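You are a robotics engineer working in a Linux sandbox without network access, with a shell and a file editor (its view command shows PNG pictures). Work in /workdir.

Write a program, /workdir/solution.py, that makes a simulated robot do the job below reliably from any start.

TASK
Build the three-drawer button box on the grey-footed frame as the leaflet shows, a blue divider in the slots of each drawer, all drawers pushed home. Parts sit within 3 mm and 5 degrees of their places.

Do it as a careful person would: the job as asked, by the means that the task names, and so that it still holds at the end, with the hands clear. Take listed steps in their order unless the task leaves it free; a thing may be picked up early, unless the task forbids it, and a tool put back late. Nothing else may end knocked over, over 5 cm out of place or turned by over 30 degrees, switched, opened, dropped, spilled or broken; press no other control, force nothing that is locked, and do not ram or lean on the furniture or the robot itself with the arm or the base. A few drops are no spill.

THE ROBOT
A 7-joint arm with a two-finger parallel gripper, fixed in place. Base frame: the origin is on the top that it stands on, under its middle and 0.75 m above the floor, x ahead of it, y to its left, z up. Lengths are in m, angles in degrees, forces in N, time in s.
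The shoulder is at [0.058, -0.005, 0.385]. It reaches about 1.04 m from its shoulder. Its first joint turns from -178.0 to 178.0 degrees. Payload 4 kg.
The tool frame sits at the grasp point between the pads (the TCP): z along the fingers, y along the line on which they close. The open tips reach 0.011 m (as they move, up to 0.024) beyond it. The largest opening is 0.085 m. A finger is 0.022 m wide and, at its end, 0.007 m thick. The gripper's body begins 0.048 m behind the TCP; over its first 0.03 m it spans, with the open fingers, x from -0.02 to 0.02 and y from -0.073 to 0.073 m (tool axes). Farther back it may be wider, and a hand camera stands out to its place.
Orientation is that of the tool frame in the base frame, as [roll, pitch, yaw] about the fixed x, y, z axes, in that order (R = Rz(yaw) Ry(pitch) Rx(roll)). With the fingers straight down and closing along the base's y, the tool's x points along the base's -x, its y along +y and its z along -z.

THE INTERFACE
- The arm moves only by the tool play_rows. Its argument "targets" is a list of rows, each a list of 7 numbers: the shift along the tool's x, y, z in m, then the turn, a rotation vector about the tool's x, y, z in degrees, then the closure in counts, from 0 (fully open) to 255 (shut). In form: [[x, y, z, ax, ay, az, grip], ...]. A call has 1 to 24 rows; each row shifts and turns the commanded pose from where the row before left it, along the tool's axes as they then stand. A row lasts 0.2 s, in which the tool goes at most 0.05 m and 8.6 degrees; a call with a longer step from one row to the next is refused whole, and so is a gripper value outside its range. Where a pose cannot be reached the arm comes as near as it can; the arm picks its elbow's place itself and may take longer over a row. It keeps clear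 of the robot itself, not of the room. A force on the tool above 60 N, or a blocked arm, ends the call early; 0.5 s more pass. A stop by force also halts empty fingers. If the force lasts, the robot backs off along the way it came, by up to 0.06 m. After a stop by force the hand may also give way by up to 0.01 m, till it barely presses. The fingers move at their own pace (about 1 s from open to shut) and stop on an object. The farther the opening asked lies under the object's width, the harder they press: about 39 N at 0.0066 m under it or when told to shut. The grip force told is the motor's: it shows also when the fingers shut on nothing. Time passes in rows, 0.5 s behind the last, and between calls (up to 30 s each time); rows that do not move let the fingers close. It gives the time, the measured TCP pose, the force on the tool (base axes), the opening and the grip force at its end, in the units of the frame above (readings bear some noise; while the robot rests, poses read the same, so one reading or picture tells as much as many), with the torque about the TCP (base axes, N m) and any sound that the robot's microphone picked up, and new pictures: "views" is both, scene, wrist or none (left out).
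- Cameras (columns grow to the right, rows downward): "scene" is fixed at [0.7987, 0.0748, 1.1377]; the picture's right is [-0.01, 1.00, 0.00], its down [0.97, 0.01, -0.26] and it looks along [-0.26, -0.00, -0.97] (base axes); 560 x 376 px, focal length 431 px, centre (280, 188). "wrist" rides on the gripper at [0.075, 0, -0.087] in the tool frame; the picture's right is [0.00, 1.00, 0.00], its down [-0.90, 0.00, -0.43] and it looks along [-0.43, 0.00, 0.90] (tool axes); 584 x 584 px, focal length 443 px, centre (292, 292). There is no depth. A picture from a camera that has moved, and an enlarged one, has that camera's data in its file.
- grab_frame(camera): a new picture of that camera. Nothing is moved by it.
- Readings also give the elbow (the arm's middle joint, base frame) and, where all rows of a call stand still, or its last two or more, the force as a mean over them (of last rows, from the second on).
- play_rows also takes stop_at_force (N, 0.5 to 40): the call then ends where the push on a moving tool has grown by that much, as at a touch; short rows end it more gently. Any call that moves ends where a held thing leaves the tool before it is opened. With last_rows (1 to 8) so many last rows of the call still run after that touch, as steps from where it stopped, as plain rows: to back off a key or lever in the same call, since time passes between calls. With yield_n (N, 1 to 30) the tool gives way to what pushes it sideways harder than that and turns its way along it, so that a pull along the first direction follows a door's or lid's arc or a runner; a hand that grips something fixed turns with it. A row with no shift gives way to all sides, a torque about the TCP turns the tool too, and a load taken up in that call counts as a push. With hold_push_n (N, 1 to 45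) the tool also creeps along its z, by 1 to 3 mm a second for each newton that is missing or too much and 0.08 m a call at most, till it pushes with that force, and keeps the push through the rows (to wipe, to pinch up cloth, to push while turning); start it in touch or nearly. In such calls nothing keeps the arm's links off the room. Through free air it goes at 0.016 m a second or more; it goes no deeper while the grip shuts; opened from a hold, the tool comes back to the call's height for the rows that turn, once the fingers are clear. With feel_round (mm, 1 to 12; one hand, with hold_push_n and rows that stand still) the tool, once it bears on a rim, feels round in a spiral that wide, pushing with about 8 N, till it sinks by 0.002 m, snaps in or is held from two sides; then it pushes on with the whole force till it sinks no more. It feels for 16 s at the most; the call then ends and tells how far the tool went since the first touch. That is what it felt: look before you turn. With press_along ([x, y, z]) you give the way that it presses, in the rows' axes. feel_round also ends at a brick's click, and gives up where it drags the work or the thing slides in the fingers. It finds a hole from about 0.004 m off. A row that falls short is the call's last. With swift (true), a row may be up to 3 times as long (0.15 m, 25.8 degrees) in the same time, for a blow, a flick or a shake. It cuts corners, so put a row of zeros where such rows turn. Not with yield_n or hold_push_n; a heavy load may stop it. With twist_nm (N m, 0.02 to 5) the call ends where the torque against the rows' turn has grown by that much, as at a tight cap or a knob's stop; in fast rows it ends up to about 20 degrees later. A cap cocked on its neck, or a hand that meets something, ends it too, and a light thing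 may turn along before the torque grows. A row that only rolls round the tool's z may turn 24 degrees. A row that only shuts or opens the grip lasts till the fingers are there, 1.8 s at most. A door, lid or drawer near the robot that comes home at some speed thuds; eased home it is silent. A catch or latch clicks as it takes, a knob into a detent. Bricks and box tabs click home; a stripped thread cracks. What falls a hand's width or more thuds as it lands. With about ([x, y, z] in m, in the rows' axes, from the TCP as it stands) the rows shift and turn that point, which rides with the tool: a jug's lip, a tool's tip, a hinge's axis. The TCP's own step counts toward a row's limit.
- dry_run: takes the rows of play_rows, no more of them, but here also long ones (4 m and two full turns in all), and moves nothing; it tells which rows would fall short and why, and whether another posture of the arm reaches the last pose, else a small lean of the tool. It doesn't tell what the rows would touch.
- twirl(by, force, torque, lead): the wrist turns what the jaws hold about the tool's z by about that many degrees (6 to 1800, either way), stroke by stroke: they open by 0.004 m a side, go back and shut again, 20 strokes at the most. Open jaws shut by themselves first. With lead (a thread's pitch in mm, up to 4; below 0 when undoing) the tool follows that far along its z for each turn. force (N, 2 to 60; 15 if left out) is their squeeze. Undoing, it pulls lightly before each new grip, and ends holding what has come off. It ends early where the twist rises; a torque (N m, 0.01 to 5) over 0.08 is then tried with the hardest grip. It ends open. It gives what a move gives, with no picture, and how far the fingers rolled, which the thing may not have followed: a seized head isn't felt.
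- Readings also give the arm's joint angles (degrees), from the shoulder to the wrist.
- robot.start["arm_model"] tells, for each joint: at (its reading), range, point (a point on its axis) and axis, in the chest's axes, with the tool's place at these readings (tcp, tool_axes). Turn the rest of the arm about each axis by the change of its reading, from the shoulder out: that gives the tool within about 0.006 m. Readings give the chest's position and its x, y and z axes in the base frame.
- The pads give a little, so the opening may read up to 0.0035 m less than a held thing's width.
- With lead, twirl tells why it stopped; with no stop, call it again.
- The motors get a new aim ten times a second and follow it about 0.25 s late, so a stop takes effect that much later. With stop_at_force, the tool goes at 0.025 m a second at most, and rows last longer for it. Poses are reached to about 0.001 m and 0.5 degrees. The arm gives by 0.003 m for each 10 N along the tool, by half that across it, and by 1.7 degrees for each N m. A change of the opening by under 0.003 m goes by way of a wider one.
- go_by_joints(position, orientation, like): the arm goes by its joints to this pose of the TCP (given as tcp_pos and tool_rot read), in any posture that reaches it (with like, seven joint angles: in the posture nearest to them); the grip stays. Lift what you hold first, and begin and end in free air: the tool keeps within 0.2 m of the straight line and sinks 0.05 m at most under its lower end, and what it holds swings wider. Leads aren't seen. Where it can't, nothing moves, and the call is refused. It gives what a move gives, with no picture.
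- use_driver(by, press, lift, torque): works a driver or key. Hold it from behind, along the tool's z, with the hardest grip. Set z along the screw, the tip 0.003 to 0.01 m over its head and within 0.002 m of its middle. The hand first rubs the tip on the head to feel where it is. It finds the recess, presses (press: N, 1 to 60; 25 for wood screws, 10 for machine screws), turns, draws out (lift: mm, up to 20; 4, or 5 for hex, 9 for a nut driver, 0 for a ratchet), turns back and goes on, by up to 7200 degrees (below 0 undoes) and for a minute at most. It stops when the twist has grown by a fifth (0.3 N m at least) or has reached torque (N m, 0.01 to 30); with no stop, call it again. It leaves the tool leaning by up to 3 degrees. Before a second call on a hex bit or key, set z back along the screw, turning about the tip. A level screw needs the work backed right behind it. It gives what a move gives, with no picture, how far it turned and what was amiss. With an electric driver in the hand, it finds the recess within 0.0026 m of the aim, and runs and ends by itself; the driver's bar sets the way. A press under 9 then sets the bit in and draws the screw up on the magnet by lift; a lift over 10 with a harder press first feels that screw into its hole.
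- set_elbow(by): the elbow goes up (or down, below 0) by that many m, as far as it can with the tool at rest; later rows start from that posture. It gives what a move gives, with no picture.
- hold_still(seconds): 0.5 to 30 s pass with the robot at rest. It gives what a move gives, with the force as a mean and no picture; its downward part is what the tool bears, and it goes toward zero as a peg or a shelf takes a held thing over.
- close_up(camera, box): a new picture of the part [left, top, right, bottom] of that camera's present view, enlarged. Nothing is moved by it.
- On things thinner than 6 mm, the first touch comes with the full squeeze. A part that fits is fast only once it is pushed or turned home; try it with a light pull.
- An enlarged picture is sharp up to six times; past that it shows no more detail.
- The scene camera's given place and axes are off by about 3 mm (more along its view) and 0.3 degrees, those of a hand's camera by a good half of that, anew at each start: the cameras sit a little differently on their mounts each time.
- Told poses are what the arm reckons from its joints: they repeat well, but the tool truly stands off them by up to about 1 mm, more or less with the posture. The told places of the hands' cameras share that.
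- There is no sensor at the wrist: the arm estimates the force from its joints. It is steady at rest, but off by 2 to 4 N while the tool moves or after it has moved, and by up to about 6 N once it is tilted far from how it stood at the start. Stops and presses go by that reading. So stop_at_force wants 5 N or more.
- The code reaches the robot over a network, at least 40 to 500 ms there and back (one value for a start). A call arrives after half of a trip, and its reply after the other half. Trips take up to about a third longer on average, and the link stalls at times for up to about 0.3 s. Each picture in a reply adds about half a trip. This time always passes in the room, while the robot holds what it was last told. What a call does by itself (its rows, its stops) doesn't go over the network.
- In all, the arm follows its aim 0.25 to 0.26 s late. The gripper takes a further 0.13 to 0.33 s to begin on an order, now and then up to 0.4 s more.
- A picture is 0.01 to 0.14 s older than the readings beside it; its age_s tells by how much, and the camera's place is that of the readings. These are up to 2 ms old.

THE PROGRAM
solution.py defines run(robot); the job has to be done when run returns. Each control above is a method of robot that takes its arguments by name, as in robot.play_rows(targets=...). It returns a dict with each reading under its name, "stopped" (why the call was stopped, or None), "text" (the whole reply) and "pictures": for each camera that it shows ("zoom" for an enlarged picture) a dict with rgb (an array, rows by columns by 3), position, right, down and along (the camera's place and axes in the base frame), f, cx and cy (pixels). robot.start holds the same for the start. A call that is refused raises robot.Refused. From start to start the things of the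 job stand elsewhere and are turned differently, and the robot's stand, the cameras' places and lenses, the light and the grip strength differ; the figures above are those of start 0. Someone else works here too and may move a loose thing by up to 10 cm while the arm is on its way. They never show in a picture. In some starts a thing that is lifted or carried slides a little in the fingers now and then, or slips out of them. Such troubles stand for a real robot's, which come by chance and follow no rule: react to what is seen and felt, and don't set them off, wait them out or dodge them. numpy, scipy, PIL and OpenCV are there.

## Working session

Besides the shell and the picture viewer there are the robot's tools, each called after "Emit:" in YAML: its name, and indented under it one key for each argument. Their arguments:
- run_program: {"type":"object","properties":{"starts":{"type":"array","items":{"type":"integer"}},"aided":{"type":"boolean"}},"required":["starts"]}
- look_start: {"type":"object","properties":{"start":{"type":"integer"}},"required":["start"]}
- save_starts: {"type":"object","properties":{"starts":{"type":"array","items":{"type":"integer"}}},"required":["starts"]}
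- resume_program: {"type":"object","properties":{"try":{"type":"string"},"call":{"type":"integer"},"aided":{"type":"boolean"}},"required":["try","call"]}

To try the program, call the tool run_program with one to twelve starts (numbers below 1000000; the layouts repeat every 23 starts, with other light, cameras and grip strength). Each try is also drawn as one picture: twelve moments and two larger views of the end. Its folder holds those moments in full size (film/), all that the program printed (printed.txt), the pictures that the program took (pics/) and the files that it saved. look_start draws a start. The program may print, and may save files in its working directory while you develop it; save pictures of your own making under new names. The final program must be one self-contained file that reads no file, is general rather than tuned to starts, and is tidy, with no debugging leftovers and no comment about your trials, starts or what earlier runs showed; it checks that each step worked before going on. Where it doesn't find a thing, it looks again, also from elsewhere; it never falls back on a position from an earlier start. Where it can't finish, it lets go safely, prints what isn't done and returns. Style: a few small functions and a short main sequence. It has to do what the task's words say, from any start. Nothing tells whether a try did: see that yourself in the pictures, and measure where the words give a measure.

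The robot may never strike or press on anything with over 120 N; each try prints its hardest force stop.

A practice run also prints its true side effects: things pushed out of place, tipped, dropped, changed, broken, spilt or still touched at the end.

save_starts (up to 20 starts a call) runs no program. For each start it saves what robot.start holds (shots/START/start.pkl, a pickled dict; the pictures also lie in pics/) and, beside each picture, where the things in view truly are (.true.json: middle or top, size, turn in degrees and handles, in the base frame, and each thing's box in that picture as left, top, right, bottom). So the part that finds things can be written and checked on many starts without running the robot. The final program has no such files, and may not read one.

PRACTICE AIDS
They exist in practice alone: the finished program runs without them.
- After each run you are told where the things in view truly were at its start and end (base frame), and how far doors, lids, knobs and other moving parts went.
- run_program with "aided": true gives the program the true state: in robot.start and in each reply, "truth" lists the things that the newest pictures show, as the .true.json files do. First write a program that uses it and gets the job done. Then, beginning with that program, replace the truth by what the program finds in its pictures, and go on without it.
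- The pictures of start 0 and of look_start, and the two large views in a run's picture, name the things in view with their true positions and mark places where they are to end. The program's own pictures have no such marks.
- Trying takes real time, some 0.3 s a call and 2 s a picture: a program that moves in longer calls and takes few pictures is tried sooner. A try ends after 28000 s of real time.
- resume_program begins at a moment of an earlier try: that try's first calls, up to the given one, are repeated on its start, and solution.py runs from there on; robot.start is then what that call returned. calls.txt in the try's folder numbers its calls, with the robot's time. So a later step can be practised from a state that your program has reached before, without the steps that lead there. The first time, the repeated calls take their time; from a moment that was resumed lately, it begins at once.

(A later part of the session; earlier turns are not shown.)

Emit:
run_program:
  starts: [31,32,33,34,35,36,37,38,39,40,41,42]

```text
start 31: the program ran to its end; ended at 471 s after 255 calls; force stops 0; side effects: none; picture: runs/040_start31/film.png
truly, at the start (base frame, m): grey-footed drawer frame middle [0.537, 0.243, 0.033], turned -172.0 degrees; white drawer frame middle [0.767, 0.118, 0.029], turned 156.0 degrees; white drawer frame middle [0.569, 0.411, 0.029], turned -81.0 degrees; white top tray middle [0.794, 0.375, 0.013], turned -138.0 degrees; frosted drawer middle [0.37, 0.176, 0.022], turned 90.0 degrees; blue divider middle [0.245, 0.202, 0.025], turned 180.0 degrees; frosted drawer middle [0.35, 0.372, 0.022], turned -68.0 degrees; blue divider middle [0.205, 0.202, 0.025], turned 180.0 degrees; frosted drawer middle [0.096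, 0.368, 0.022], turned -75.0 degrees; blue divider middle [0.165, 0.202, 0.025], turned 180.0 degrees
truly, at the end (base frame, m): grey-footed drawer frame middle [0.537, 0.242, 0.033], turned -172.0 degrees; white drawer frame middle [0.537, 0.244, 0.087], turned -172.0 degrees; white drawer frame middle [0.537, 0.243, 0.137], turned -172.0 degrees; white top tray middle [0.537, 0.243, 0.171], turned -172.0 degrees; frosted drawer middle [0.536, 0.253, 0.134], turned -172.0 degrees; blue divider middle [0.537, 0.244, 0.034], turned 8.0 degrees; frosted drawer middle [0.536, 0.254, 0.084], turned -171.0 degrees; frosted drawer middle [0.536, 0.254, 0.034], turned -172.0 degrees; leaflet middle [0.414, -0.067, 0.133], turned -168.0 degrees
nsert error divider 1.3 [0.8 0.9 0.4] [ 0.3 -0.4  0.1]
[ 419.2 c224] let_go [536.3 242.2 115.1] yaw -171.32 tilt 0.43,0.30 joints [40.6 59.8 -7.9 63.9 31.4 78.5 40.3] ideal [44.5 60.   0.  62.8  0.  76.  54.1]
[ 424.9 c228]    v57 sight divider share 0.87 n 118 d [ 0.8  8.5 -3.1] [-0.0, 0.07, 0.05] [536.8 233.7 112.1] yaw -171.27 tilt 0.37,0.30
[ 424.9 c228]    v57 refresh drawer share 0.85 n 249 d [ 0.2 -0.5  0.2] [-0.05, 0.01, -0.08] [536.7 243.7 111.9] yaw -171.52 tilt 0.00,-0.05
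[ 424.9 c228]    in_place error divider 1.1 [-0.   1.1 -0.2] [-0.  -0.1  0.1]
[ 424.9 c228] attempt 8 tray
[ 424.9 c228] fetch tray [793.6 372.9  -0.7] yaw 42.23 tilt 0.21,-0.22 at [-7.  58.5 34.3] down [ 0.4  0.3 -0.9] roll 0 w 3 dip 0 cost 3.7 joints [35.1 57.3 -7.5 56.3 31.9 84.8 50.2]
[ 432.1 c231]    v58 sight tray share 0.93 n 319 d [0.9 0.6 0.1] [0.06, 0.17, 0.24] [793.8 374.   -0.6] yaw 42.47 tilt 0.04,-0.16
[ 432.1 c231]    fetch error tray 1.5 [0.9 0.6 0.1] [0.1 0.2 0.2]
[ 436.9 c233]    ease 41 left [ 0.1 -0.1 -0.2] [0.1 0.2 0. ] F [-0.2, 1.8, -0.2]
[ 439.1 c235]    v59 fetch tray share 0.95 n 120 d [ 0.  -0.1  0. ] [-0.34, 0.0, -0.29] [793.9 373.8   0.1] yaw 42.43 tilt 0.04,-0.70
[ 439.1 c235]    v59 fetch tray share 0.95 n 130 d [0.2 0.  0. ] [0.2, -0.07, 0.21] [793.9 374.   -0.1] yaw 42.35 tilt -0.02,-0.43
[ 440.8 c236] insert tray pull 0 misses 0 w 2.8 joints [ 24.1  73.1 -10.6  54.3   3.8  24.2  14.7]
[ 448.4 c239]    elbow [68.4, 19.3, 32.2, 127.8, 26.9, 10.7, -57.0]
[ 450.6 c241]    v60 in_hand tray share 0.99 n 129 d [-0.2  0.   0.6] [0.1, 0.02, 0.02] SLID 
[ 450.6 c241]    v60 sight frame share 0.94 n 162 d [-0.7 -0.  -0.1] [0.13, 0.17, 0.04] [537.3 242.1 107.6] yaw -171.50 tilt -0.20,0.12
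[ 455.1 c244]    v61 in_hand tray share 0.99 n 129 d [-0. -0.  0.] [-0.03, 0.0, -0.03]  
[ 461.2 c248]    ease 15 left [-0.4  0.  -0.6] [0.1 0.1 0. ] F [-1.1, 0.0, 3.1]
[ 462.1 c249]    v62 in_hand tray share 1.00 n 129 d [ 0.  -0.1  0. ] [-0.25, 0.0, -0.05]  
[ 462.1 c249]    insert error tray 0.7 [ 0.2 -0.2 -0. ] [-0.3  0.1 -0.1]
[ 462.1 c249] let_go [537.4 242.  157.5] yaw 8.41 tilt 0.10,-0.44 joints [ 57.3  37.   22.4 112.5  21.2   7.8 -53.9] ideal [ 42.2  36.2   0.  110.9   0.    7.4 -33.7]
[ 468.0 c253]    v63 sight tray share 0.91 n 292 d [-0.2  0.2  0.3] [0.19, 0.02, -0.01] [537.1 242.2 157.8] yaw 8.40 tilt 0.08,-0.25
[ 468.0 c253]    in_place error tray 0.3 [0.1 0.  0.2] [-0.   0.  -0.1]
[ 468.0 c253] recover put_back True w 18.0
[ 470.9 c255] END real 583 done 9

start 32: the program ran to its end; ended at 459 s after 262 calls; force stops 0; side effects: none; picture: runs/040_start32/film.png
truly, at the start (base frame, m): grey-footed drawer frame middle [0.275, 0.317, 0.033], turned -72.0 degrees; white drawer frame middle [0.266, 0.133, 0.029], turned -10.0 degrees; white drawer frame middle [0.452, 0.216, 0.029], turned 101.0 degrees; white top tray middle [0.29, -0.051, 0.013], turned 68.0 degrees; frosted drawer middle [0.266, 0.503, 0.022], turned 111.0 degrees; blue divider middle [0.252, 0.655, 0.025], turned 90.0 degrees; frosted drawer middle [0.44, 0.515, 0.022], turned -18.0 degrees; blue divider middle [0.252, 0.695, 0.025], turned 90.0 degrees; frosted drawer middle [0.394, 0.743, 0.022], turned -9.0 degrees; blue divider middle [0.252, 0.735, 0.025], turned 90.0 degrees
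truly, at the end (base frame, m): grey-footed drawer frame middle [0.277, 0.317, 0.033], turned -71.0 degrees; white drawer frame middle [0.275, 0.316, 0.137], turned -71.0 degrees; white drawer frame middle [0.275, 0.316, 0.087], turned -71.0 degrees; white top tray middle [0.275, 0.316, 0.171], turned -71.0 degrees; frosted drawer middle [0.266, 0.313, 0.084], turned -71.0 degrees; blue divider middle [0.274, 0.317, 0.034], turned -71.0 degrees; blue divider middle [0.275, 0.316, 0.084], turned 109.0 degrees; frosted drawer middle [0.266, 0.312, 0.134], turned -71.0 degrees; blue divider middle [0.275, 0.315, 0.134], turned 108.0 degrees
[-0.1 -0.1 -0.3]
[ 403.3 c228] let_go [275.9 315.8 115.1] yaw 108.30 tilt -0.01,-0.06 joints [ 67.1  28.7   2.9 129.   38.8  15.5 -83.4] ideal [ 65.2  29.1   0.  128.1   0.   12.7 -47.1]
[ 409.0 c232]    v54 sight divider share 0.99 n 122 d [-0.2  0.7 -0.9] [-0.0, 0.01, -0.05] [275.3 315.4 114.2] yaw 108.25 tilt -0.02,-0.06
[ 409.0 c232]    v54 refresh drawer share 0.90 n 411 d [-0.2 -0.4 -0.2] [0.03, 0.04, -0.21] [274.9 315.3 111.4] yaw -71.58 tilt 0.03,-0.02
[ 409.0 c232]    in_place error divider 0.4 [ 0.  -0.3 -0.1] [ 0.  -0.1 -0.2]
[ 409.0 c232] attempt 8 tray
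[ 409.0 c232] fetch tray [290.9 -51.2  -0.9] yaw -111.51 tilt 0.02,0.12 at [ 0.  58.5 32. ] down [ 0. -0. -1.] roll 0 w 3 dip 0 cost 2.4 joints [ 60.1  12.6  -5.2 135.9  30.7  24.6 -74.1]
[ 418.1 c236]    v55 sight tray share 0.92 n 338 d [-0.1 -0.5  0.6] [-0.17, -0.21, 0.02] [290.5 -50.9  -0.3] yaw -111.49 tilt 0.23,-0.05
[ 418.1 c236]    fetch error tray 1.2 [-0.1 -0.5  0.6] [-0.2 -0.2  0. ]
[ 422.7 c238]    ease 41 left [ 0.2 -0.5  0.4] [-0.3 -0.4 -0.2] F [0.5, 1.0, 0.5]
[ 424.9 c240]    v56 fetch tray share 1.00 n 112 d [-0.  -0.2 -0. ] [-0.88, -0.0, -0.1] [290.1 -50.5   0.5] yaw -111.51 tilt 0.23,-0.68
[ 424.9 c240]    v56 fetch tray share 0.97 n 111 d [-0.1  0.   0.2] [0.25, -0.11, -0.02] [290.3 -50.4   0. ] yaw -111.48 tilt 0.12,-0.43
[ 426.4 c241] insert tray pull 0 misses 0 w 2.7 joints [-14.6  46.3  -1.  135.9 -30.8  -2.7 -67. ]
[ 438.9 c246]    elbow [35.7, 26.3, -26.4, 113.7, 14.9, 43.8, 37.6]
[ 440.8 c248]    v57 in_hand tray share 0.93 n 111 d [0.  0.1 0. ] [0.11, -0.0, -0.06]  
[ 440.8 c248]    v57 sight frame share 0.88 n 139 d [ 0.2 -0.1  0.2] [0.1, -0.03, 0.06] [275.9 316.3 107.8] yaw -71.28 tilt 0.09,0.01
[ 444.6 c251]    v58 in_hand tray share 0.86 n 111 d [ 0. -0.  0.] [0.09, -0.0, 0.03]  
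[ 450.4 c255]    ease 14 left [-0.   0.4 -0.6] [ 0.3 -0.1  0.2] F [-1.4, -0.3, 3.1]
[ 451.1 c256]    v59 in_hand tray share 0.84 n 107 d [-0. -0. -0.] [0.02, 0.0, -0.0]  
[ 451.1 c256]    insert error tray 0.6 [ 0.1  0.1 -0.2] [-0.2 -0.1  0.2]
[ 451.1 c256] let_go [275.7 316.4 157.6] yaw 108.95 tilt 0.02,-0.21 joints [ 42.8  26.8 -23.9 123.8  19.   32.6  28.2] ideal [ 61.3  24.9   0.  123.5   0.   31.4  47.5]
[ 456.4 c260]    v60 sight tray share 0.88 n 321 d [ 0.  -0.   0.3] [0.07, -0.12, -0.14] [275.7 316.4 157.9] yaw 108.82 tilt 0.14,-0.14
[ 456.4 c260]    in_place error tray 0.3 [0.  0.1 0.1] [-0.  -0.1  0.1]
[ 456.4 c260] recover put_back True w 18.0
[ 459.1 c262] END real 569 done 9

start 33: the program ran to its end; ended at 525 s after 278 calls; force stops 0; side effects: none; picture: runs/040_start33/film.png
truly, at the start (base frame, m): grey-footed drawer frame middle [0.38, 0.095, 0.033], turned 18.0 degrees; white drawer frame middle [0.241, -0.051, 0.029], turned 62.0 degrees; white drawer frame middle [0.443, -0.124, 0.029], turned 54.0 degrees; white top tray middle [0.126, -0.308, 0.013], turned -107.0 degrees; frosted drawer middle [0.494, 0.222, 0.022], turned 40.0 degrees; blue divider middle [0.606, 0.32, 0.025], turned 45.0 degrees; frosted drawer middle [0.563, 0.005, 0.022], turned -160.0 degrees; blue divider middle [0.634, 0.349, 0.025], turned 45.0 degrees; frosted drawer middle [0.724, 0.214, 0.022], turned -53.0 degrees; blue divider middle [0.662, 0.377, 0.025], turned 45.0 degrees; leaflet middle [0.396, 0.413, 0.133], turned 47.0 degrees
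truly, at the end (base frame, m): grey-footed drawer frame middle [0.38, 0.096, 0.033], turned 18.0 degrees; white drawer frame middle [0.381, 0.094, 0.137], turned 18.0 degrees; white drawer frame middle [0.381, 0.094, 0.087], turned 18.0 degrees; white top tray middle [0.381, 0.094, 0.171], turned 18.0 degrees; frosted drawer middle [0.385, 0.085, 0.084], turned 18.0 degrees; blue divider middle [0.381, 0.093, 0.034], turned -162.0 degrees; frosted drawer middle [0.384, 0.085, 0.134], turned 18.0 degrees; blue divider middle [0.382, 0.094, 0.084], turned -162.0 degrees; frosted drawer middle [0.384, 0.084, 0.034], turned 18.0 degrees; blue divider middle [0.381, 0.094, 0.134], turned -162.0 degrees; leaflet middle [0.396, 0.413, 0.133], turned 47.0 degrees
0.9] [-0.2 -0.2  0. ]
[ 474.9 c248] let_go [382.1  92.7 115.2] yaw 17.64 tilt 0.33,-0.40 joints [ 10.8  31.9  12.6 125.  -39.6  35.3 -36.9] ideal [  2.5  31.9   0.  124.2   0.   27.9 -74.7]
[ 480.8 c252]    v56 sight divider share 1.00 n 113 d [-0.5  0.9 -1.5] [0.02, 0.27, 0.0] [381.4  93.4 113.7] yaw 17.64 tilt 0.06,-0.38
[ 480.8 c252]    v56 refresh drawer share 0.80 n 338 d [ 0.1 -0.  -0.1] [-0.09, 0.05, -0.02] [382.   92.5 111.2] yaw 17.58 tilt 0.09,-0.29
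[ 480.8 c252]    in_place error divider 0.5 [-0.3  0.3 -0.1] [0.  0.1 0. ]
[ 480.8 c252] attempt 8 tray
[ 480.8 c252] fetch tray [ 132.8 -313.5    0. ] yaw 73.20 tilt 0.00,0.00 at [-58.   0.  32.] down [ 0.  0. -1.] roll 0 w 3 dip 0 cost 2.0 joints [ 16.4  27.5  17.6 113.1 -31.   49.5 -50.2]
[ 488.1 c254]    elbow [-50.0, 22.5, 35.9, 125.2, -21.2, 38.1, -95.9]
[ 490.4 c256]    v57 sight tray share 0.97 n 343 d [ 2.2  9.  -0.2] [0.41, 0.28, 0.01] [ 124.8 -308.7   -0.2] yaw 73.21 tilt -0.28,0.41
[ 490.4 c256]    fetch error tray 9.3 [ 2.2  9.  -0.2] [0.4 0.3 0. ]
[ 495.3 c258]    ease 41 left [-0.1  0.1 -0. ] [-0.2 -0.1  0.2] F [-0.9, 1.5, -0.8]
[ 497.4 c260]    v58 fetch tray share 1.00 n 150 d [ 0.  -0.2  0. ] [-0.58, 0.0, 0.11] [ 124.8 -309.     0.5] yaw 73.29 tilt 0.18,0.41
[ 497.4 c260]    v58 fetch tray share 0.96 n 149 d [-0.  -0.   0.4] [-0.13, 0.03, 0.0] [ 124.8 -309.     0.2] yaw 73.28 tilt 0.31,0.44
[ 499.0 c261] insert tray pull 0 misses 0 w 4.0 joints [-73.1  47.4  12.4 122.6 -39.6  13.3 -76.2]
[ 506.7 c264]    v59 in_hand tray share 0.92 n 149 d [0.  0.2 0. ] [0.38, -0.0, -0.07]  
[ 506.7 c264]    v59 sight frame share 0.93 n 169 d [ 0.4 -0.   0. ] [-0.14, 0.04, 0.09] [381.7  93.2 107.3] yaw 17.66 tilt 0.01,-0.36
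[ 510.6 c267]    v60 in_hand tray share 0.92 n 149 d [ 0. -0.  0.] [-0.02, -0.0, -0.0]  
[ 516.3 c271]    ease 14 left [ 0.3  0.3 -1.2] [-0.1  0.   0.3] F [-0.8, 1.9, 1.7]
[ 517.1 c272]    v61 in_hand tray share 0.98 n 149 d [ 0.  -0.2  0. ] [-0.3, -0.0, 0.13]  
[ 517.1 c272]    insert error tray 0.9 [0.3 0.3 0.4] [-0.  -0.1  0.2]
[ 517.1 c272] let_go [381.4  93.2 157.6] yaw -162.18 tilt 0.14,0.34 joints [ 13.3  29.1  -4.5 114.7   4.5  35.8 -92.9] ideal [ 17.4  29.3   0.  114.1   0.   36.  -89.4]
[ 522.5 c276]    v62 sight tray share 0.97 n 300 d [ 0.   0.  -0.4] [-0.03, -0.29, -0.01] [381.4  93.1 157.3] yaw -162.19 tilt 0.43,0.30
[ 522.5 c276]    in_place error tray 0.7 [ 0.3  0.3 -0. ] [-0.  -0.1  0.1]
[ 522.5 c276] recover put_back True w 18.7
[ 525.3 c278] END real 646 done 9

start 34: the program ran to its end; ended at 507 s after 267 calls; force stops 0; side effects: none; picture: runs/040_start34/film.png
truly, at the start (base frame, m): grey-footed drawer frame middle [0.616, 0.125, 0.033], turned 6.0 degrees; white drawer frame middle [0.824, 0.132, 0.029], turned 173.0 degrees; white drawer frame middle [0.693, 0.309, 0.029], turned -135.0 degrees; white top tray middle [0.951, 0.325, 0.013], turned -33.0 degrees; frosted drawer middle [0.436, 0.157, 0.022], turned 3.0 degrees; blue divider middle [0.295, 0.152, 0.025], turned 180.0 degrees; frosted drawer middle [0.485, 0.349, 0.022], turned -178.0 degrees; blue divider middle [0.255, 0.152, 0.025], turned 180.0 degrees; frosted drawer middle [0.257, 0.331, 0.022], turned 118.0 degrees; blue divider middle [0.215, 0.152, 0.025], turned 180.0 degrees
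truly, at the end (base frame, m): grey-footed drawer frame middle [0.616, 0.127, 0.033], turned 6.0 degrees; white drawer frame middle [0.616, 0.125, 0.137], turned 6.0 degrees; white drawer frame middle [0.616, 0.125, 0.087], turned 6.0 degrees; white top tray middle [0.615, 0.125, 0.171], turned 6.0 degrees; frosted drawer middle [0.617, 0.115, 0.034], turned 6.0 degrees; blue divider middle [0.616, 0.124, 0.034], turned 6.0 degrees; frosted drawer middle [0.618, 0.115, 0.134], turned 6.0 degrees; blue divider middle [0.616, 0.125, 0.084], turned 6.0 degrees; frosted drawer middle [0.617, 0.115, 0.084], turned 6.0 degrees; blue divider middle [0.617, 0.125, 0.134], turned 6.0 degrees; leaflet middle [0.515, -0.119, 0.133], turned -164.0 degrees
1] [-0.2  0.1  0.2]
[ 449.1 c233] let_go [616.8 125.1 114.5] yaw -174.18 tilt -0.07,-0.35 joints [ 11.9  50.4  14.7  79.6 -32.4  56.4 -66.9] ideal [  4.5  50.3   0.   78.6   0.   51.3 -88.6]
[ 455.2 c237]    v54 sight divider share 0.97 n 113 d [ 0.2 -0.9 -0.5] [-0.01, 0.03, -0.32] [616.5 126.  114. ] yaw -174.50 tilt -0.10,-0.36
[ 455.2 c237]    v54 refresh drawer share 0.88 n 164 d [0.8 0.8 0.1] [0.0, 0.02, 0.19] [616.8 125.1 111.8] yaw 5.83 tilt -0.07,0.18
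[ 455.2 c237]    in_place error divider 0.4 [ 0.  -0.2 -0.1] [-0.  -0.1 -0.2]
[ 455.2 c237] attempt 8 tray
[ 455.2 c237] fetch tray [952.4 325.5  -1.4] yaw 146.77 tilt -0.08,-0.14 at [58.  29.9 32.7] down [ 0.5  0.5 -0.7] roll 10 w 3 dip 0 cost 15.0 joints [  9.7  57.8  17.   42.7 -29.7  83.1 -80.1]
[ 467.5 c243]    v55 sight tray share 0.94 n 321 d [0.6 0.6 1.1] [-0.02, -0.04, 0.08] [951.6 325.4  -0.3] yaw 146.86 tilt -0.04,-0.16
[ 467.5 c243]    fetch error tray 1.5 [0.6 0.6 1.1] [-0.  -0.   0.1]
[ 472.4 c245]    ease 42 left [-0.5  0.6 -0.1] [-0.1 -0.1 -0.1] F [3.1, -1.4, 1.7]
[ 474.8 c247]    v56 fetch tray share 0.91 n 163 d [0.  0.3 0. ] [0.13, 0.0, -0.29] [954.3 323.5  11.1] yaw 147.20 tilt -10.18,0.06
[ 474.8 c247]    v56 fetch tray share 0.90 n 163 d [ 0.2  0.2 -0.1] [0.48, 0.32, 0.5] [954.3 323.8  10.7] yaw 147.19 tilt -9.50,-0.26
[ 476.4 c248] insert tray pull 0 misses 0 w 4.1 joints [  7.5  87.8 -28.5  33.   -7.9  25.2  67.6]
[ 482.2 c250]    elbow [-6.8, 59.2, -9.1, 60.6, -43.4, 59.6, 108.2]
[ 486.5 c253]    v57 in_hand tray share 0.95 n 154 d [ 0.2 -0.   0.5] [-0.24, -0.19, -0.06] SLID 
[ 486.5 c253]    v57 sight frame share 0.99 n 119 d [0.6 0.7 0.4] [0.05, 0.04, 0.12] [615.9 126.2 107.9] yaw 5.81 tilt -0.01,0.04
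[ 491.0 c256]    v58 in_hand tray share 0.93 n 154 d [ 0. -0.  0.] [-0.0, 0.0, -0.0]  
[ 497.3 c260]    ease 15 left [ 0.2 -0.2 -0.1] [0.2 0.  0.2] F [0.8, -1.0, 0.1]
[ 498.1 c261]    v59 in_hand tray share 0.94 n 144 d [ 0.  0. -0.] [-0.02, 0.0, -0.01]  
[ 498.1 c261]    insert error tray 1.0 [ 0.  -0.2 -0.7] [ 0.   0.2 -0. ]
[ 498.1 c261] let_go [615.9 126.4 157.2] yaw -174.21 tilt -0.22,-0.03 joints [-21.2  52.5 -12.3  87.4 -37.7  62.1 132.7] ideal [-13.3  51.6   0.   87.5   0.   58.3 108.9]
[ 504.0 c265]    v60 sight tray share 0.95 n 247 d [0.8 0.3 0.6] [-0.01, -0.11, -0.18] [615.1 126.  157.8] yaw -174.39 tilt -0.10,-0.04
[ 504.0 c265]    in_place error tray 1.0 [ 0.8  0.1 -0.1] [ 0.  -0.  -0.2]
[ 504.0 c265] recover put_back True w 20.0
[ 506.9 c267] END real 609 done 9

start 35: the program ran to its end; ended at 481 s after 268 calls; force stops 0; side effects: none; picture: runs/040_start35/film.png
truly, at the start (base frame, m): grey-footed drawer frame middle [0.4, 0.295, 0.033], turned 99.0 degrees; white drawer frame middle [0.2, 0.078, 0.029], turned 102.0 degrees; white drawer frame middle [0.393, 0.099, 0.029], turned 178.0 degrees; white top tray middle [0.428, -0.111, 0.013], turned -63.0 degrees; frosted drawer middle [0.256, 0.485, 0.022], turned 90.0 degrees; blue divider middle [0.252, 0.605, 0.025], turned 90.0 degrees; frosted drawer middle [0.425, 0.482, 0.022], turned 177.0 degrees; blue divider middle [0.252, 0.645, 0.025], turned 90.0 degrees; frosted drawer middle [0.416, 0.7, 0.022], turned 154.0 degrees; blue divider middle [0.252, 0.685, 0.025], turned 90.0 degrees; leaflet middle [0.048, 0.455, 0.133], turned 98.0 degrees
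truly, at the end (base frame, m): grey-footed drawer frame middle [0.399, 0.295, 0.033], turned 99.0 degrees; white drawer frame middle [0.401, 0.295, 0.137], turned 99.0 degrees; white drawer frame middle [0.401, 0.295, 0.087], turned 99.0 degrees; white top tray middle [0.401, 0.295, 0.171], turned 99.0 degrees; frosted drawer middle [0.411, 0.297, 0.084], turned 99.0 degrees; frosted drawer middle [0.411, 0.296, 0.034], turned 99.0 degrees; frosted drawer middle [0.411, 0.298, 0.134], turned 99.0 degrees
 [ 36.6  46.7   0.   87.4   0.   59.7 -27.3]
[ 437.3 c240]    v63 sight divider share 0.98 n 116 d [-0.1 -0.8 -1.4] [0.0, -0.05, -0.16] [400.9 297.  113.4] yaw -81.11 tilt 0.08,0.40
[ 437.3 c240]    v63 refresh drawer share 0.81 n 219 d [ 0.3 -0.6 -0.1] [-0.04, 0.0, 0.1] [401.6 296.8 110.9] yaw 99.16 tilt -0.06,-0.05
[ 437.3 c240]    in_place error divider 0.2 [-0.1 -0.  -0.1] [-0.   0.  -0.1]
[ 437.3 c240] attempt 8 tray
[ 437.3 c240] fetch tray [ 431.3 -109.3    0. ] yaw 117.15 tilt 0.00,0.00 at [ 0.  58.5 32. ] down [-0. -0. -1.] roll 0 w 3 dip 0 cost 1.6 joints [ 21.9  34.1  -6.   91.   -1.1  70.  -17.7]
[ 443.2 c243]    v64 sight tray share 0.96 n 311 d [ 0.5  3.9 -0.3] [0.08, 0.08, -0.23] [ 427.6 -110.6   -0.3] yaw 116.92 tilt -0.08,0.08
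[ 443.2 c243]    fetch error tray 4.2 [ 0.5  3.9 -0.3] [ 0.1  0.1 -0.2]
[ 447.2 c245]    ease 30 left [-0.7 -0.4  0.3] [ 0.  -0.  -0.1] F [-0.3, -0.7, 1.8]
[ 449.7 c247]    v65 fetch tray share 0.92 n 110 d [ 0. -0.  0.] [0.36, 0.0, 0.18] [ 428.6 -110.3    0.1] yaw 116.62 tilt -0.08,-0.26
[ 449.7 c247]    v65 fetch tray share 0.92 n 110 d [-0.   0.   0.2] [0.03, 0.01, 0.01] [ 428.6 -110.3   -0. ] yaw 116.62 tilt -0.09,-0.29
[ 451.2 c248] insert tray pull 0 misses 0 w 2.6 joints [-20.6  46.7   3.9 126.4 -20.    7.5 -20.1]
[ 460.9 c252]    elbow [28.1, 33.0, -17.9, 99.4, 12.9, 49.3, 47.2]
[ 462.9 c254]    v66 in_hand tray share 0.94 n 105 d [-0.  -0.1 -0. ] [-0.82, 0.0, -0.05]  
[ 462.9 c254]    v66 sight frame share 0.77 n 147 d [-0.1  0.1  0. ] [0.05, -0.04, -0.03] [400.3 295.2 107.2] yaw 99.06 tilt -0.04,-0.03
[ 466.6 c257]    v67 in_hand tray share 0.94 n 105 d [-0.  -0.1 -0. ] [-0.52, -0.0, -0.0]  
[ 466.6 c257]    v67 refresh frame share 0.66 n 76 d [ 0.2 -0.4  0. ] [-0.01, -0.05, 0.3] [400.6 295.5 107.2] yaw 99.35 tilt 0.01,-0.05
[ 472.5 c261]    ease 14 left [-0.6 -0.3 -1.1] [ 0.  -0.1  0.1] F [0.5, -0.5, 3.2]
[ 473.3 c262]    v68 in_hand tray share 0.81 n 105 d [ 0.1 -0.  -0.6] [-0.33, 0.4, -0.0] SLID 
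[ 473.3 c262]    insert error tray 1.6 [-0.5  0.8  0.4] [0.3 0.5 0.1]
[ 473.3 c262] let_go [401.  295.9 157.6] yaw -80.83 tilt -0.50,0.37 joints [ 26.4  41.6 -17.2  91.   14.1  50.3  50.6] ideal [37.4 40.5  0.  90.5  0.  49.7 61.9]
[ 478.4 c266]    v69 sight tray share 0.88 n 323 d [ 0.3 -0.3 -0.4] [-0.28, -0.3, -0.07] [400.7 295.5 157.1] yaw -80.90 tilt -0.20,0.09
[ 478.4 c266]    in_place error tray 0.6 [-0.1  0.5 -0. ] [-0.  0.  0.]
[ 478.4 c266] recover put_back True w 18.2
[ 481.1 c268] END real 626 done 9

start 36: the program ran to its end; ended at 540 s after 276 calls; force stops 0; side effects: none; picture: runs/040_start36/film.png
truly, at the start (base frame, m): grey-footed drawer frame middle [0.383, 0.143, 0.033], turned -51.0 degrees; white drawer frame middle [0.297, 0.001, 0.029], turned 38.0 degrees; white drawer frame middle [0.448, -0.086, 0.029], turned -148.0 degrees; white top tray middle [0.155, -0.174, 0.013], turned -146.0 degrees; frosted drawer middle [0.49, 0.309, 0.022], turned 145.0 degrees; blue divider middle [0.606, 0.32, 0.025], turned 45.0 degrees; frosted drawer middle [0.594, 0.098, 0.022], turned -163.0 degrees; blue divider middle [0.634, 0.349, 0.025], turned 45.0 degrees; frosted drawer middle [0.768, 0.216, 0.022], turned 59.0 degrees; blue divider middle [0.662, 0.377, 0.025], turned 45.0 degrees
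truly, at the end (base frame, m): grey-footed drawer frame middle [0.384, 0.143, 0.033], turned -50.0 degrees; white drawer frame middle [0.383, 0.142, 0.137], turned -50.0 degrees; white drawer frame middle [0.383, 0.141, 0.087], turned -50.0 degrees; white top tray middle [0.383, 0.142, 0.171], turned 130.0 degrees; frosted drawer middle [0.375, 0.135, 0.034], turned -50.0 degrees; frosted drawer middle [0.376, 0.135, 0.134], turned -50.0 degrees; leaflet middle [0.282, 0.361, 0.133], turned 43.0 degrees
drawer share 0.80 n 194 d [ 0.6 -0.2  0.3] [-0.04, 0.06, -0.08] [382.  140.6 111.4] yaw -50.28 tilt -0.24,-0.10
[ 478.1 c245]    in_place error divider 0.9 [ 0.3 -0.7 -0.1] [-0.  -0.   0.3]
[ 478.1 c245] attempt 8 tray
[ 478.1 c245] fetch tray [ 153.6 -174.9   -1.1] yaw 34.07 tilt -0.02,-0.02 at [ -7.  -58.5  34.3] down [ 0.4  0.3 -0.9] roll 0 w 3 dip 0 cost 4.0 joints [26.1 31.2 16.7 97.2 -0.7 65.7 29.4]
[ 483.8 c247]    elbow [0.1, 28.0, 23.0, 120.4, -17.6, 55.7, 1.0]
[ 489.9 c249]    elbow [-86.4, 26.3, 23.4, 131.8, -34.0, 55.1, -8.7]
[ 492.6 c251]    v58 sight tray share 0.91 n 324 d [ 1.9 -0.1  0.6] [-0.06, 0.0, -0.23] [ 155.2 -174.    -0.5] yaw 33.85 tilt -0.02,-0.08
[ 492.6 c251]    fetch error tray 2.2 [ 1.9 -0.1  0.6] [-0.1  0.  -0.2]
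[ 497.8 c253]    ease 41 left [-0.7 -0.5 -0.2] [0.1 0.1 0. ] F [1.5, 0.5, -1.2]
[ 500.3 c255]    v59 fetch tray share 0.87 n 151 d [-0. -0. -0.] [0.05, -0.0, -0.03] [ 155.  -174.    -0.4] yaw 33.90 tilt -0.12,-0.06
[ 500.3 c255]    v59 fetch tray share 0.95 n 153 d [-0.1  0.1  0.4] [0.11, -0.3, -0.05] [ 155.3 -173.8   -0.8] yaw 33.88 tilt 0.18,-0.18
[ 502.1 c256] insert tray pull 0 misses 0 w 2.8 joints [-88.3  53.4   4.1 131.4 -65.1  30.6  11.5]
[ 513.3 c259]    elbow [33.8, 29.2, -0.3, 117.0, 16.0, 61.2, 17.5]
[ 518.5 c262]    v60 in_hand tray share 0.89 n 152 d [0.  0.1 0. ] [0.27, 0.0, -0.09]  
[ 518.5 c262]    v60 sight frame share 0.91 n 142 d [ 0.7 -0.3 -0.1] [-0.1, -0.18, -0.11] [382.9 140.8 107.3] yaw -50.28 tilt -0.08,-0.24
[ 523.1 c265]    v61 in_hand tray share 0.88 n 152 d [-0.  0.  0.] [-0.02, 0.0, -0.01]  
[ 529.5 c269]    ease 14 left [-0.1 -0.1 -0.7] [-0.2 -0.   0.1] F [1.3, 0.4, -1.3]
[ 530.5 c270]    v62 in_hand tray share 0.89 n 152 d [-0.  -0.1  0. ] [-0.22, 0.0, 0.1]  
[ 530.5 c270]    insert error tray 0.4 [-0.1  0.2 -0.2] [0. 0. 0.]
[ 530.5 c270] let_go [383.2 141.1 157. ] yaw -50.24 tilt -0.12,-0.21 joints [ 46.8  27.3  -6.8 134.9  55.5  40.1  26.6] ideal [ 52.5  27.3   0.  134.3   0.   25.6  77.3]
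[ 536.5 c274]    v63 sight tray share 0.82 n 364 d [-0.1  0.1  0.2] [0.03, 0.0, 0.03] [383.2 141.3 157.2] yaw -50.21 tilt -0.12,-0.18
[ 536.5 c274]    v63 free tray share 0.82 surplus 130 mid [383.2 141.3 170.2] up [-0.0, -0.0, 1.0]
[ 536.5 c274]    v63 fallen tray share 0.82 surplus 130 blue 0.00 mid [383.2 141.3 170.2] low 156.9 up [-0.0, -0.0, 1.0]
[ 536.5 c274]    in_place error tray 0.5 [-0.2  0.3 -0.1] [0.  0.  0.1]
[ 536.5 c274] recover put_back True w 18.0
[ 539.8 c276] END real 634 done 9

start 37: the program ran to its end; ended at 430 s after 247 calls; force stops 0; side effects: none; picture: runs/040_start37/film.png
truly, at the start (base frame, m): grey-footed drawer frame middle [0.256, 0.29, 0.033], turned -104.0 degrees; white drawer frame middle [0.227, 0.08, 0.029], turned 76.0 degrees; white drawer frame middle [0.44, 0.237, 0.029], turned -15.0 degrees; white top tray middle [0.465, -0.052, 0.013], turned 94.0 degrees; frosted drawer middle [0.273, 0.492, 0.022], turned -70.0 degrees; blue divider middle [0.252, 0.605, 0.025], turned 90.0 degrees; frosted drawer middle [0.455, 0.573, 0.022], turned -83.0 degrees; blue divider middle [0.252, 0.645, 0.025], turned 90.0 degrees; frosted drawer middle [0.215, 0.789, 0.022], turned -53.0 degrees; blue divider middle [0.252, 0.685, 0.025], turned 90.0 degrees; leaflet middle [-0.008, 0.458, 0.133], turned 77.0 degrees
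truly, at the end (base frame, m): grey-footed drawer frame middle [0.257, 0.29, 0.033], turned -104.0 degrees; white drawer frame middle [0.256, 0.291, 0.137], turned -104.0 degrees; white drawer frame middle [0.255, 0.291, 0.087], turned -104.0 degrees; white top tray middle [0.256, 0.291, 0.171], turned -104.0 degrees; frosted drawer middle [0.245, 0.294, 0.034], turned -104.0 degrees; blue divider middle [0.254, 0.292, 0.034], turned 76.0 degrees; blue divider middle [0.254, 0.291, 0.084], turned 76.0 degrees; frosted drawer middle [0.246, 0.293, 0.134], turned -104.0 degrees; blue divider middle [0.255, 0.291, 0.134], turned -104.0 degrees; leaflet middle [-0.008, 0.458, 0.133], turned 77.0 degrees
 38.7 -40.9] ideal [ 44.8  34.7   0.  116.1   0.   37.3 -58.9]
[ 384.9 c219]    v54 sight divider share 1.00 n 114 d [-0.4  0.1 -1. ] [-0.0, 0.03, -0.05] [254.3 290.2 113.3] yaw 75.95 tilt -0.26,0.21
[ 384.9 c219]    v54 refresh drawer share 0.84 n 227 d [ 0.6  0.3 -0. ] [-0.01, 0.06, 0.03] [254.3 289.8 111.6] yaw -103.90 tilt 0.13,-0.04
[ 384.9 c219]    in_place error divider 0.7 [-0.  -0.6 -0.1] [ 0.  -0.1 -0.2]
[ 384.9 c219] attempt 8 tray
[ 384.9 c219] fetch tray [465.9 -53.2  -1.5] yaw -86.62 tilt -0.10,0.12 at [ 0.  58.5 32. ] down [ 0.  0. -1.] roll 0 w 3 dip 0 cost 1.7 joints [ 38.5   8.3   4.7 120.4 -13.1  62.5 -40.8]
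[ 390.6 c221]    elbow [9.0, 31.0, 23.3, 109.3, -17.5, 43.2, -62.4]
[ 392.9 c223]    v55 sight tray share 0.93 n 310 d [-1.  -1.   1.2] [-0.14, -0.2, 0.17] [464.8 -52.2  -0.4] yaw -86.44 tilt 0.10,-0.02
[ 392.9 c223]    fetch error tray 2.0 [-1.  -1.   1.2] [-0.1 -0.2  0.2]
[ 397.5 c225]    ease 42 left [-0.4  0.1  0.3] [-0.1 -0.3  0.2] F [1.0, -0.3, 1.3]
[ 399.6 c227]    v56 fetch tray share 0.99 n 115 d [-0.  0. -0.] [-0.42, -0.0, 0.15] [465.1 -52.2   0.1] yaw -86.35 tilt 0.10,-0.32
[ 399.6 c227]    v56 fetch tray share 0.99 n 146 d [-0.1  0.1  0.1] [0.5, -0.08, -0.02] [465.3 -52.   -0.6] yaw -86.33 tilt 0.02,0.18
[ 401.1 c228] insert tray pull 0 misses 0 w 2.8 joints [  4.2  52.4  15.4 103.4 -26.4  27.4 -57.1]
[ 411.7 c233]    v57 in_hand tray share 0.81 n 146 d [0.  0.1 0. ] [-0.1, -0.0, -0.13]  
[ 411.7 c233]    v57 sight frame share 0.74 n 139 d [0.2 0.6 0. ] [-0.13, 0.2, 0.05] [255.5 289.8 107.6] yaw -103.74 tilt 0.01,-0.32
[ 415.5 c236]    v58 in_hand tray share 0.96 n 146 d [0. 0. 0.] [-0.01, -0.0, 0.02]  
[ 415.5 c236]    v58 refresh frame share 0.66 n 74 d [-0.2 -0.3  0. ] [0.01, 0.02, -0.27] [255.3 290.1 107.6] yaw -104.02 tilt -0.01,-0.31
[ 421.3 c240]    ease 14 left [ 0.1 -0.9 -0.5] [ 0.2 -0.  -0.4] F [1.4, 0.1, 0.9]
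[ 422.0 c241]    v59 in_hand tray share 0.92 n 146 d [-0.  -0.1 -0. ] [0.05, 0.0, -0.08]  
[ 422.0 c241]    insert error tray 1.2 [ 0.5  0.3 -0.4] [-0.1 -0.  -0.3]
[ 422.0 c241] let_go [255.6 290.3 157.2] yaw 75.96 tilt 0.02,0.22 joints [ 48.9  26.1 -21.1 124.4  17.   31.8  -6.6] ideal [ 65.3  24.6   0.  124.1   0.   30.9  10.6]
[ 427.5 c245]    v60 sight tray share 0.88 n 322 d [ 0.3 -0.2  0.5] [-0.12, 0.0, -0.05] [255.9 290.6 157.6] yaw 75.91 tilt 0.02,0.09
[ 427.5 c245]    in_place error tray 1.3 [0.8 0.1 0.1] [-0.  -0.  -0.3]
[ 427.5 c245] recover put_back True w 18.0
[ 430.2 c247] END real 548 done 9

start 38: the program ran to its end; ended at 751 s after 369 calls; force stops 0; side effects: none; picture: runs/040_start38/film.png
truly, at the start (base frame, m): grey-footed drawer frame middle [0.345, 0.058, 0.033], turned 152.0 degrees; white drawer frame middle [0.515, -0.043, 0.029], turned 29.0 degrees; white drawer frame middle [0.351, -0.185, 0.029], turned 45.0 degrees; white top tray middle [0.145, -0.27, 0.013], turned -92.0 degrees; frosted drawer middle [0.527, 0.213, 0.022], turned 60.0 degrees; blue divider middle [0.606, 0.32, 0.025], turned 45.0 degrees; frosted drawer middle [0.683, 0.114, 0.022], turned -15.0 degrees; blue divider middle [0.634, 0.349, 0.025], turned 45.0 degrees; frosted drawer middle [0.82, 0.35, 0.022], turned 47.0 degrees; blue divider middle [0.663, 0.377, 0.025], turned 45.0 degrees; leaflet middle [0.367, 0.419, 0.133], turned 38.0 degrees
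truly, at the end (base frame, m): grey-footed drawer frame middle [0.344, 0.055, 0.033], turned 152.0 degrees; white drawer frame middle [0.345, 0.057, 0.087], turned 152.0 degrees; white drawer frame middle [0.345, 0.057, 0.137], turned 152.0 degrees; white top tray middle [0.346, 0.057, 0.171], turned -28.0 degrees; frosted drawer middle [0.35, 0.065, 0.084], turned 152.0 degrees; frosted drawer middle [0.35, 0.066, 0.034], turned 152.0 degrees; frosted drawer middle [0.35, 0.066, 0.134], turned 152.0 degrees; leaflet middle [0.367, 0.419, 0.133], turned 38.0 degrees
are 0.99 n 121 d [ 0.   0.  -0.2] [-0.04, 0.06, -0.0] [344.9  57.4 114.5] yaw -27.92 tilt -1.08,-0.18
[ 702.4 c342]    v78 refresh drawer share 0.81 n 210 d [-0.   0.  -0.3] [-0.03, 0.02, -0.01] [345.7  57.3 111.6] yaw 152.13 tilt 0.31,0.19
[ 702.4 c342]    in_place error divider 0.3 [-0.2 -0.1 -0.1] [-0.  -0.1 -0.1]
[ 702.4 c342] attempt 8 tray
[ 702.4 c342] fetch tray [ 142.7 -273.2   -1.7] yaw 87.36 tilt -0.30,0.31 at [  0.  -58.5  32. ] down [-0. -0. -1.] roll 0 w 3 dip 0 cost 2.0 joints [ 28.5   7.9  10.1 142.4  -2.9  30.3  46.1]
[ 711.6 c345]    elbow [-43.0, 19.7, 35.4, 132.7, -20.0, 32.5, 1.2]
[ 714.2 c347]    v79 sight tray share 0.95 n 299 d [ 3.5 -1.9  1.6] [-0.0, -0.31, 0.4] [ 144.7 -269.7   -0.1] yaw 87.76 tilt 0.01,0.31
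[ 714.2 c347]    fetch error tray 4.7 [ 3.5 -1.9  1.6] [-0.  -0.3  0.4]
[ 719.2 c349]    ease 41 left [ 0.1 -0.2  0.4] [-0.2  0.2  0. ] F [-1.3, 0.2, 1.3]
[ 721.6 c351]    v80 fetch tray share 0.91 n 155 d [-0. -0.  0.] [0.19, -0.0, 0.27] [ 144.8 -269.9   -0.4] yaw 87.63 tilt -0.09,-0.09
[ 721.6 c351]    v80 fetch tray share 0.94 n 156 d [-0.1 -0.   0.4] [-0.05, -0.21, -0.09] [ 144.8 -269.7   -0.7] yaw 87.72 tilt 0.11,-0.04
[ 723.3 c352] insert tray pull 0 misses 0 w 2.8 joints [-61.6  46.3   1.2 132.9 -46.1   1.3  16.3]
[ 730.4 c355]    v81 in_hand tray share 0.92 n 156 d [-0.1  0.1  6.4] [0.4, 0.06, -0.03] SLID 
[ 730.4 c355]    v81 sight frame share 0.77 n 140 d [ 0.7 -0.6  0. ] [0.03, 0.05, 0.01] [344.7  56.9 107.8] yaw 152.15 tilt 0.28,0.26
[ 734.9 c358]    v82 in_hand tray share 0.94 n 156 d [0. 0. 0.] [0.08, -0.0, 0.01]  
[ 741.2 c362]    ease 14 left [-0.5 -0.4 -1. ] [ 0.  -0.2 -0.1] F [-1.0, 0.0, 2.6]
[ 742.1 c363]    v83 in_hand tray share 0.89 n 156 d [ 0. -0.  0.] [-0.1, 0.0, 0.01]  
[ 742.1 c363]    insert error tray 0.9 [-0.3 -0.6  0.1] [ 0.1  0.2 -0.1]
[ 742.1 c363] let_go [345.6  57.3 157.9] yaw 152.03 tilt 0.05,0.38 joints [ 29.2  23.5  12.7 124.6  -8.4  33.4 -38.3] ideal [ 20.3  23.8   0.  123.6   0.   33.4 -48.2]
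[ 748.0 c367]    v84 sight tray share 0.82 n 325 d [ 0.   0.2 -0.1] [0.01, -0.08, 0.07] [345.4  57.1 157.8] yaw 152.10 tilt 0.13,0.39
[ 748.0 c367]    v84 free tray share 0.82 surplus 108 mid [345.5  57.2 170.8] up [0.0, 0.01, 1.0]
[ 748.0 c367]    v84 fallen tray share 0.82 surplus 108 blue 0.00 mid [345.5  57.2 170.8] low 157.2 up [0.0, 0.01, 1.0]
[ 748.0 c367]    in_place error tray 0.5 [-0.2 -0.3  0. ] [ 0.   0.  -0.1]
[ 748.0 c367] recover put_back True w 17.9
[ 751.3 c369] END real 862 done 9

start 39: the program ran to its end; ended at 498 s after 260 calls; force stops 0; side effects: none; picture: runs/040_start39/film.png
truly, at the start (base frame, m): grey-footed drawer frame middle [0.531, 0.178, 0.033], turned 10.0 degrees; white drawer frame middle [0.723, 0.218, 0.029], turned 74.0 degrees; white drawer frame middle [0.658, 0.386, 0.029], turned -177.0 degrees; white top tray middle [0.936, 0.2, 0.013], turned -140.0 degrees; frosted drawer middle [0.347, 0.193, 0.022], turned 179.0 degrees; blue divider middle [0.245, 0.202, 0.025], turned -180.0 degrees; frosted drawer middle [0.45, 0.365, 0.022], turned 28.0 degrees; blue divider middle [0.205, 0.202, 0.025], turned -180.0 degrees; frosted drawer middle [0.146, 0.36, 0.022], turned 137.0 degrees; blue divider middle [0.165, 0.202, 0.025], turned -180.0 degrees
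truly, at the end (base frame, m): grey-footed drawer frame middle [0.531, 0.18, 0.033], turned 10.0 degrees; white drawer frame middle [0.531, 0.178, 0.137], turned 10.0 degrees; white drawer frame middle [0.531, 0.178, 0.087], turned 10.0 degrees; white top tray middle [0.531, 0.178, 0.171], turned -170.0 degrees; frosted drawer middle [0.533, 0.167, 0.134], turned 10.0 degrees; blue divider middle [0.532, 0.177, 0.084], turned 10.0 degrees; blue divider middle [0.531, 0.177, 0.034], turned 10.0 degrees; frosted drawer middle [0.533, 0.168, 0.034], turned 10.0 degrees; blue divider middle [0.531, 0.177, 0.134], turned -170.0 degrees; leaflet middle [0.454, -0.037, 0.133], turned 174.0 degrees
der 1.9 [ 0.3 -1.3 -0.6] [-0.6 -0.  -0.5]
[ 443.8 c229] let_go [530.9 178.3 113.9] yaw 9.49 tilt 0.15,-0.72 joints [53.4 62.2 15.9 69.1 23.8 77.8 46.2] ideal [46.1 62.3  0.  67.2  0.  81.5 53.7]
[ 449.5 c233]    v55 sight divider share 0.96 n 94 d [ -2.2 -24.2  -2.7] [0.0, -0.07, 1.13] [532.7 154.  111.5] yaw 10.62 tilt 0.21,-0.73
[ 449.5 c233]    v55 refresh drawer share 0.55 n 245 d [1.6 0.2 0.4] [0.04, 0.04, -0.14] [531.9 180.  111.9] yaw 9.81 tilt 0.09,-0.04
[ 449.5 c233]    in_place error divider 0.8 [ 0.5 -0.5 -0.1] [-0.  -0.   0.1]
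[ 449.5 c233] attempt 8 tray
[ 449.5 c233] fetch tray [941.3 202.6   0. ] yaw -139.85 tilt -0.00,0.00 at [  9.9 -58.5  32.7] down [ 0.5  0.5 -0.7] roll 0 w 3 dip 0 cost 5.3 joints [49.5 63.9 15.7 56.4 24.4 85.5 52.7]
[ 457.5 c236]    v56 sight tray share 0.92 n 365 d [ 5.6 -1.7 -0.4] [0.13, -0.14, -0.04] [935.9 200.2  -0.4] yaw -139.89 tilt 0.14,0.13
[ 457.5 c236]    fetch error tray 5.9 [ 5.6 -1.7 -0.4] [ 0.1 -0.1 -0. ]
[ 462.6 c238]    ease 42 left [0.  0.2 0.1] [ 0.3  0.2 -0.2] F [0.7, 1.1, -0.1]
[ 465.0 c240]    v57 fetch tray share 0.84 n 119 d [0.  0.1 0. ] [-0.46, 0.0, -0.58] [936.  199.2  -0.4] yaw -140.11 tilt -0.16,0.73
[ 465.0 c240]    v57 fetch tray share 0.86 n 143 d [ 0.7  0.1 -0.1] [0.8, 0.02, 0.72] [936.  199.9  -0.9] yaw -140.06 tilt -0.19,-0.34
[ 466.9 c241] insert tray pull 0 misses 0 w 2.8 joints [  2.6  81.8 -17.7  45.2 -30.3  19.8  65.9]
[ 472.8 c243]    elbow [10.6, 35.4, -21.0, 128.0, -32.5, -32.0, 29.7]
[ 476.7 c246]    v58 in_hand tray share 0.94 n 130 d [ 0. -0.  0.] [-0.15, 0.0, -0.06]  
[ 476.7 c246]    v58 sight frame share 0.98 n 104 d [-0.2  0.5  0.1] [0.02, -0.02, -0.3] [531.3 178.1 107.6] yaw 9.89 tilt 0.16,-0.07
[ 481.0 c249]    v59 in_hand tray share 0.95 n 130 d [ 0. -0.  0.] [0.08, -0.0, 0.04]  
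[ 487.4 c253]    ease 14 left [-0.5 -0.2 -0.9] [ 0.1 -0.   0.1] F [-1.5, 0.5, 2.5]
[ 488.3 c254]    v60 in_hand tray share 0.98 n 130 d [ 0. -0.  0.] [-0.06, 0.0, 0.02]  
[ 488.3 c254]    insert error tray 0.6 [-0.5 -0.2  0.1] [ 0.2  0.  -0. ]
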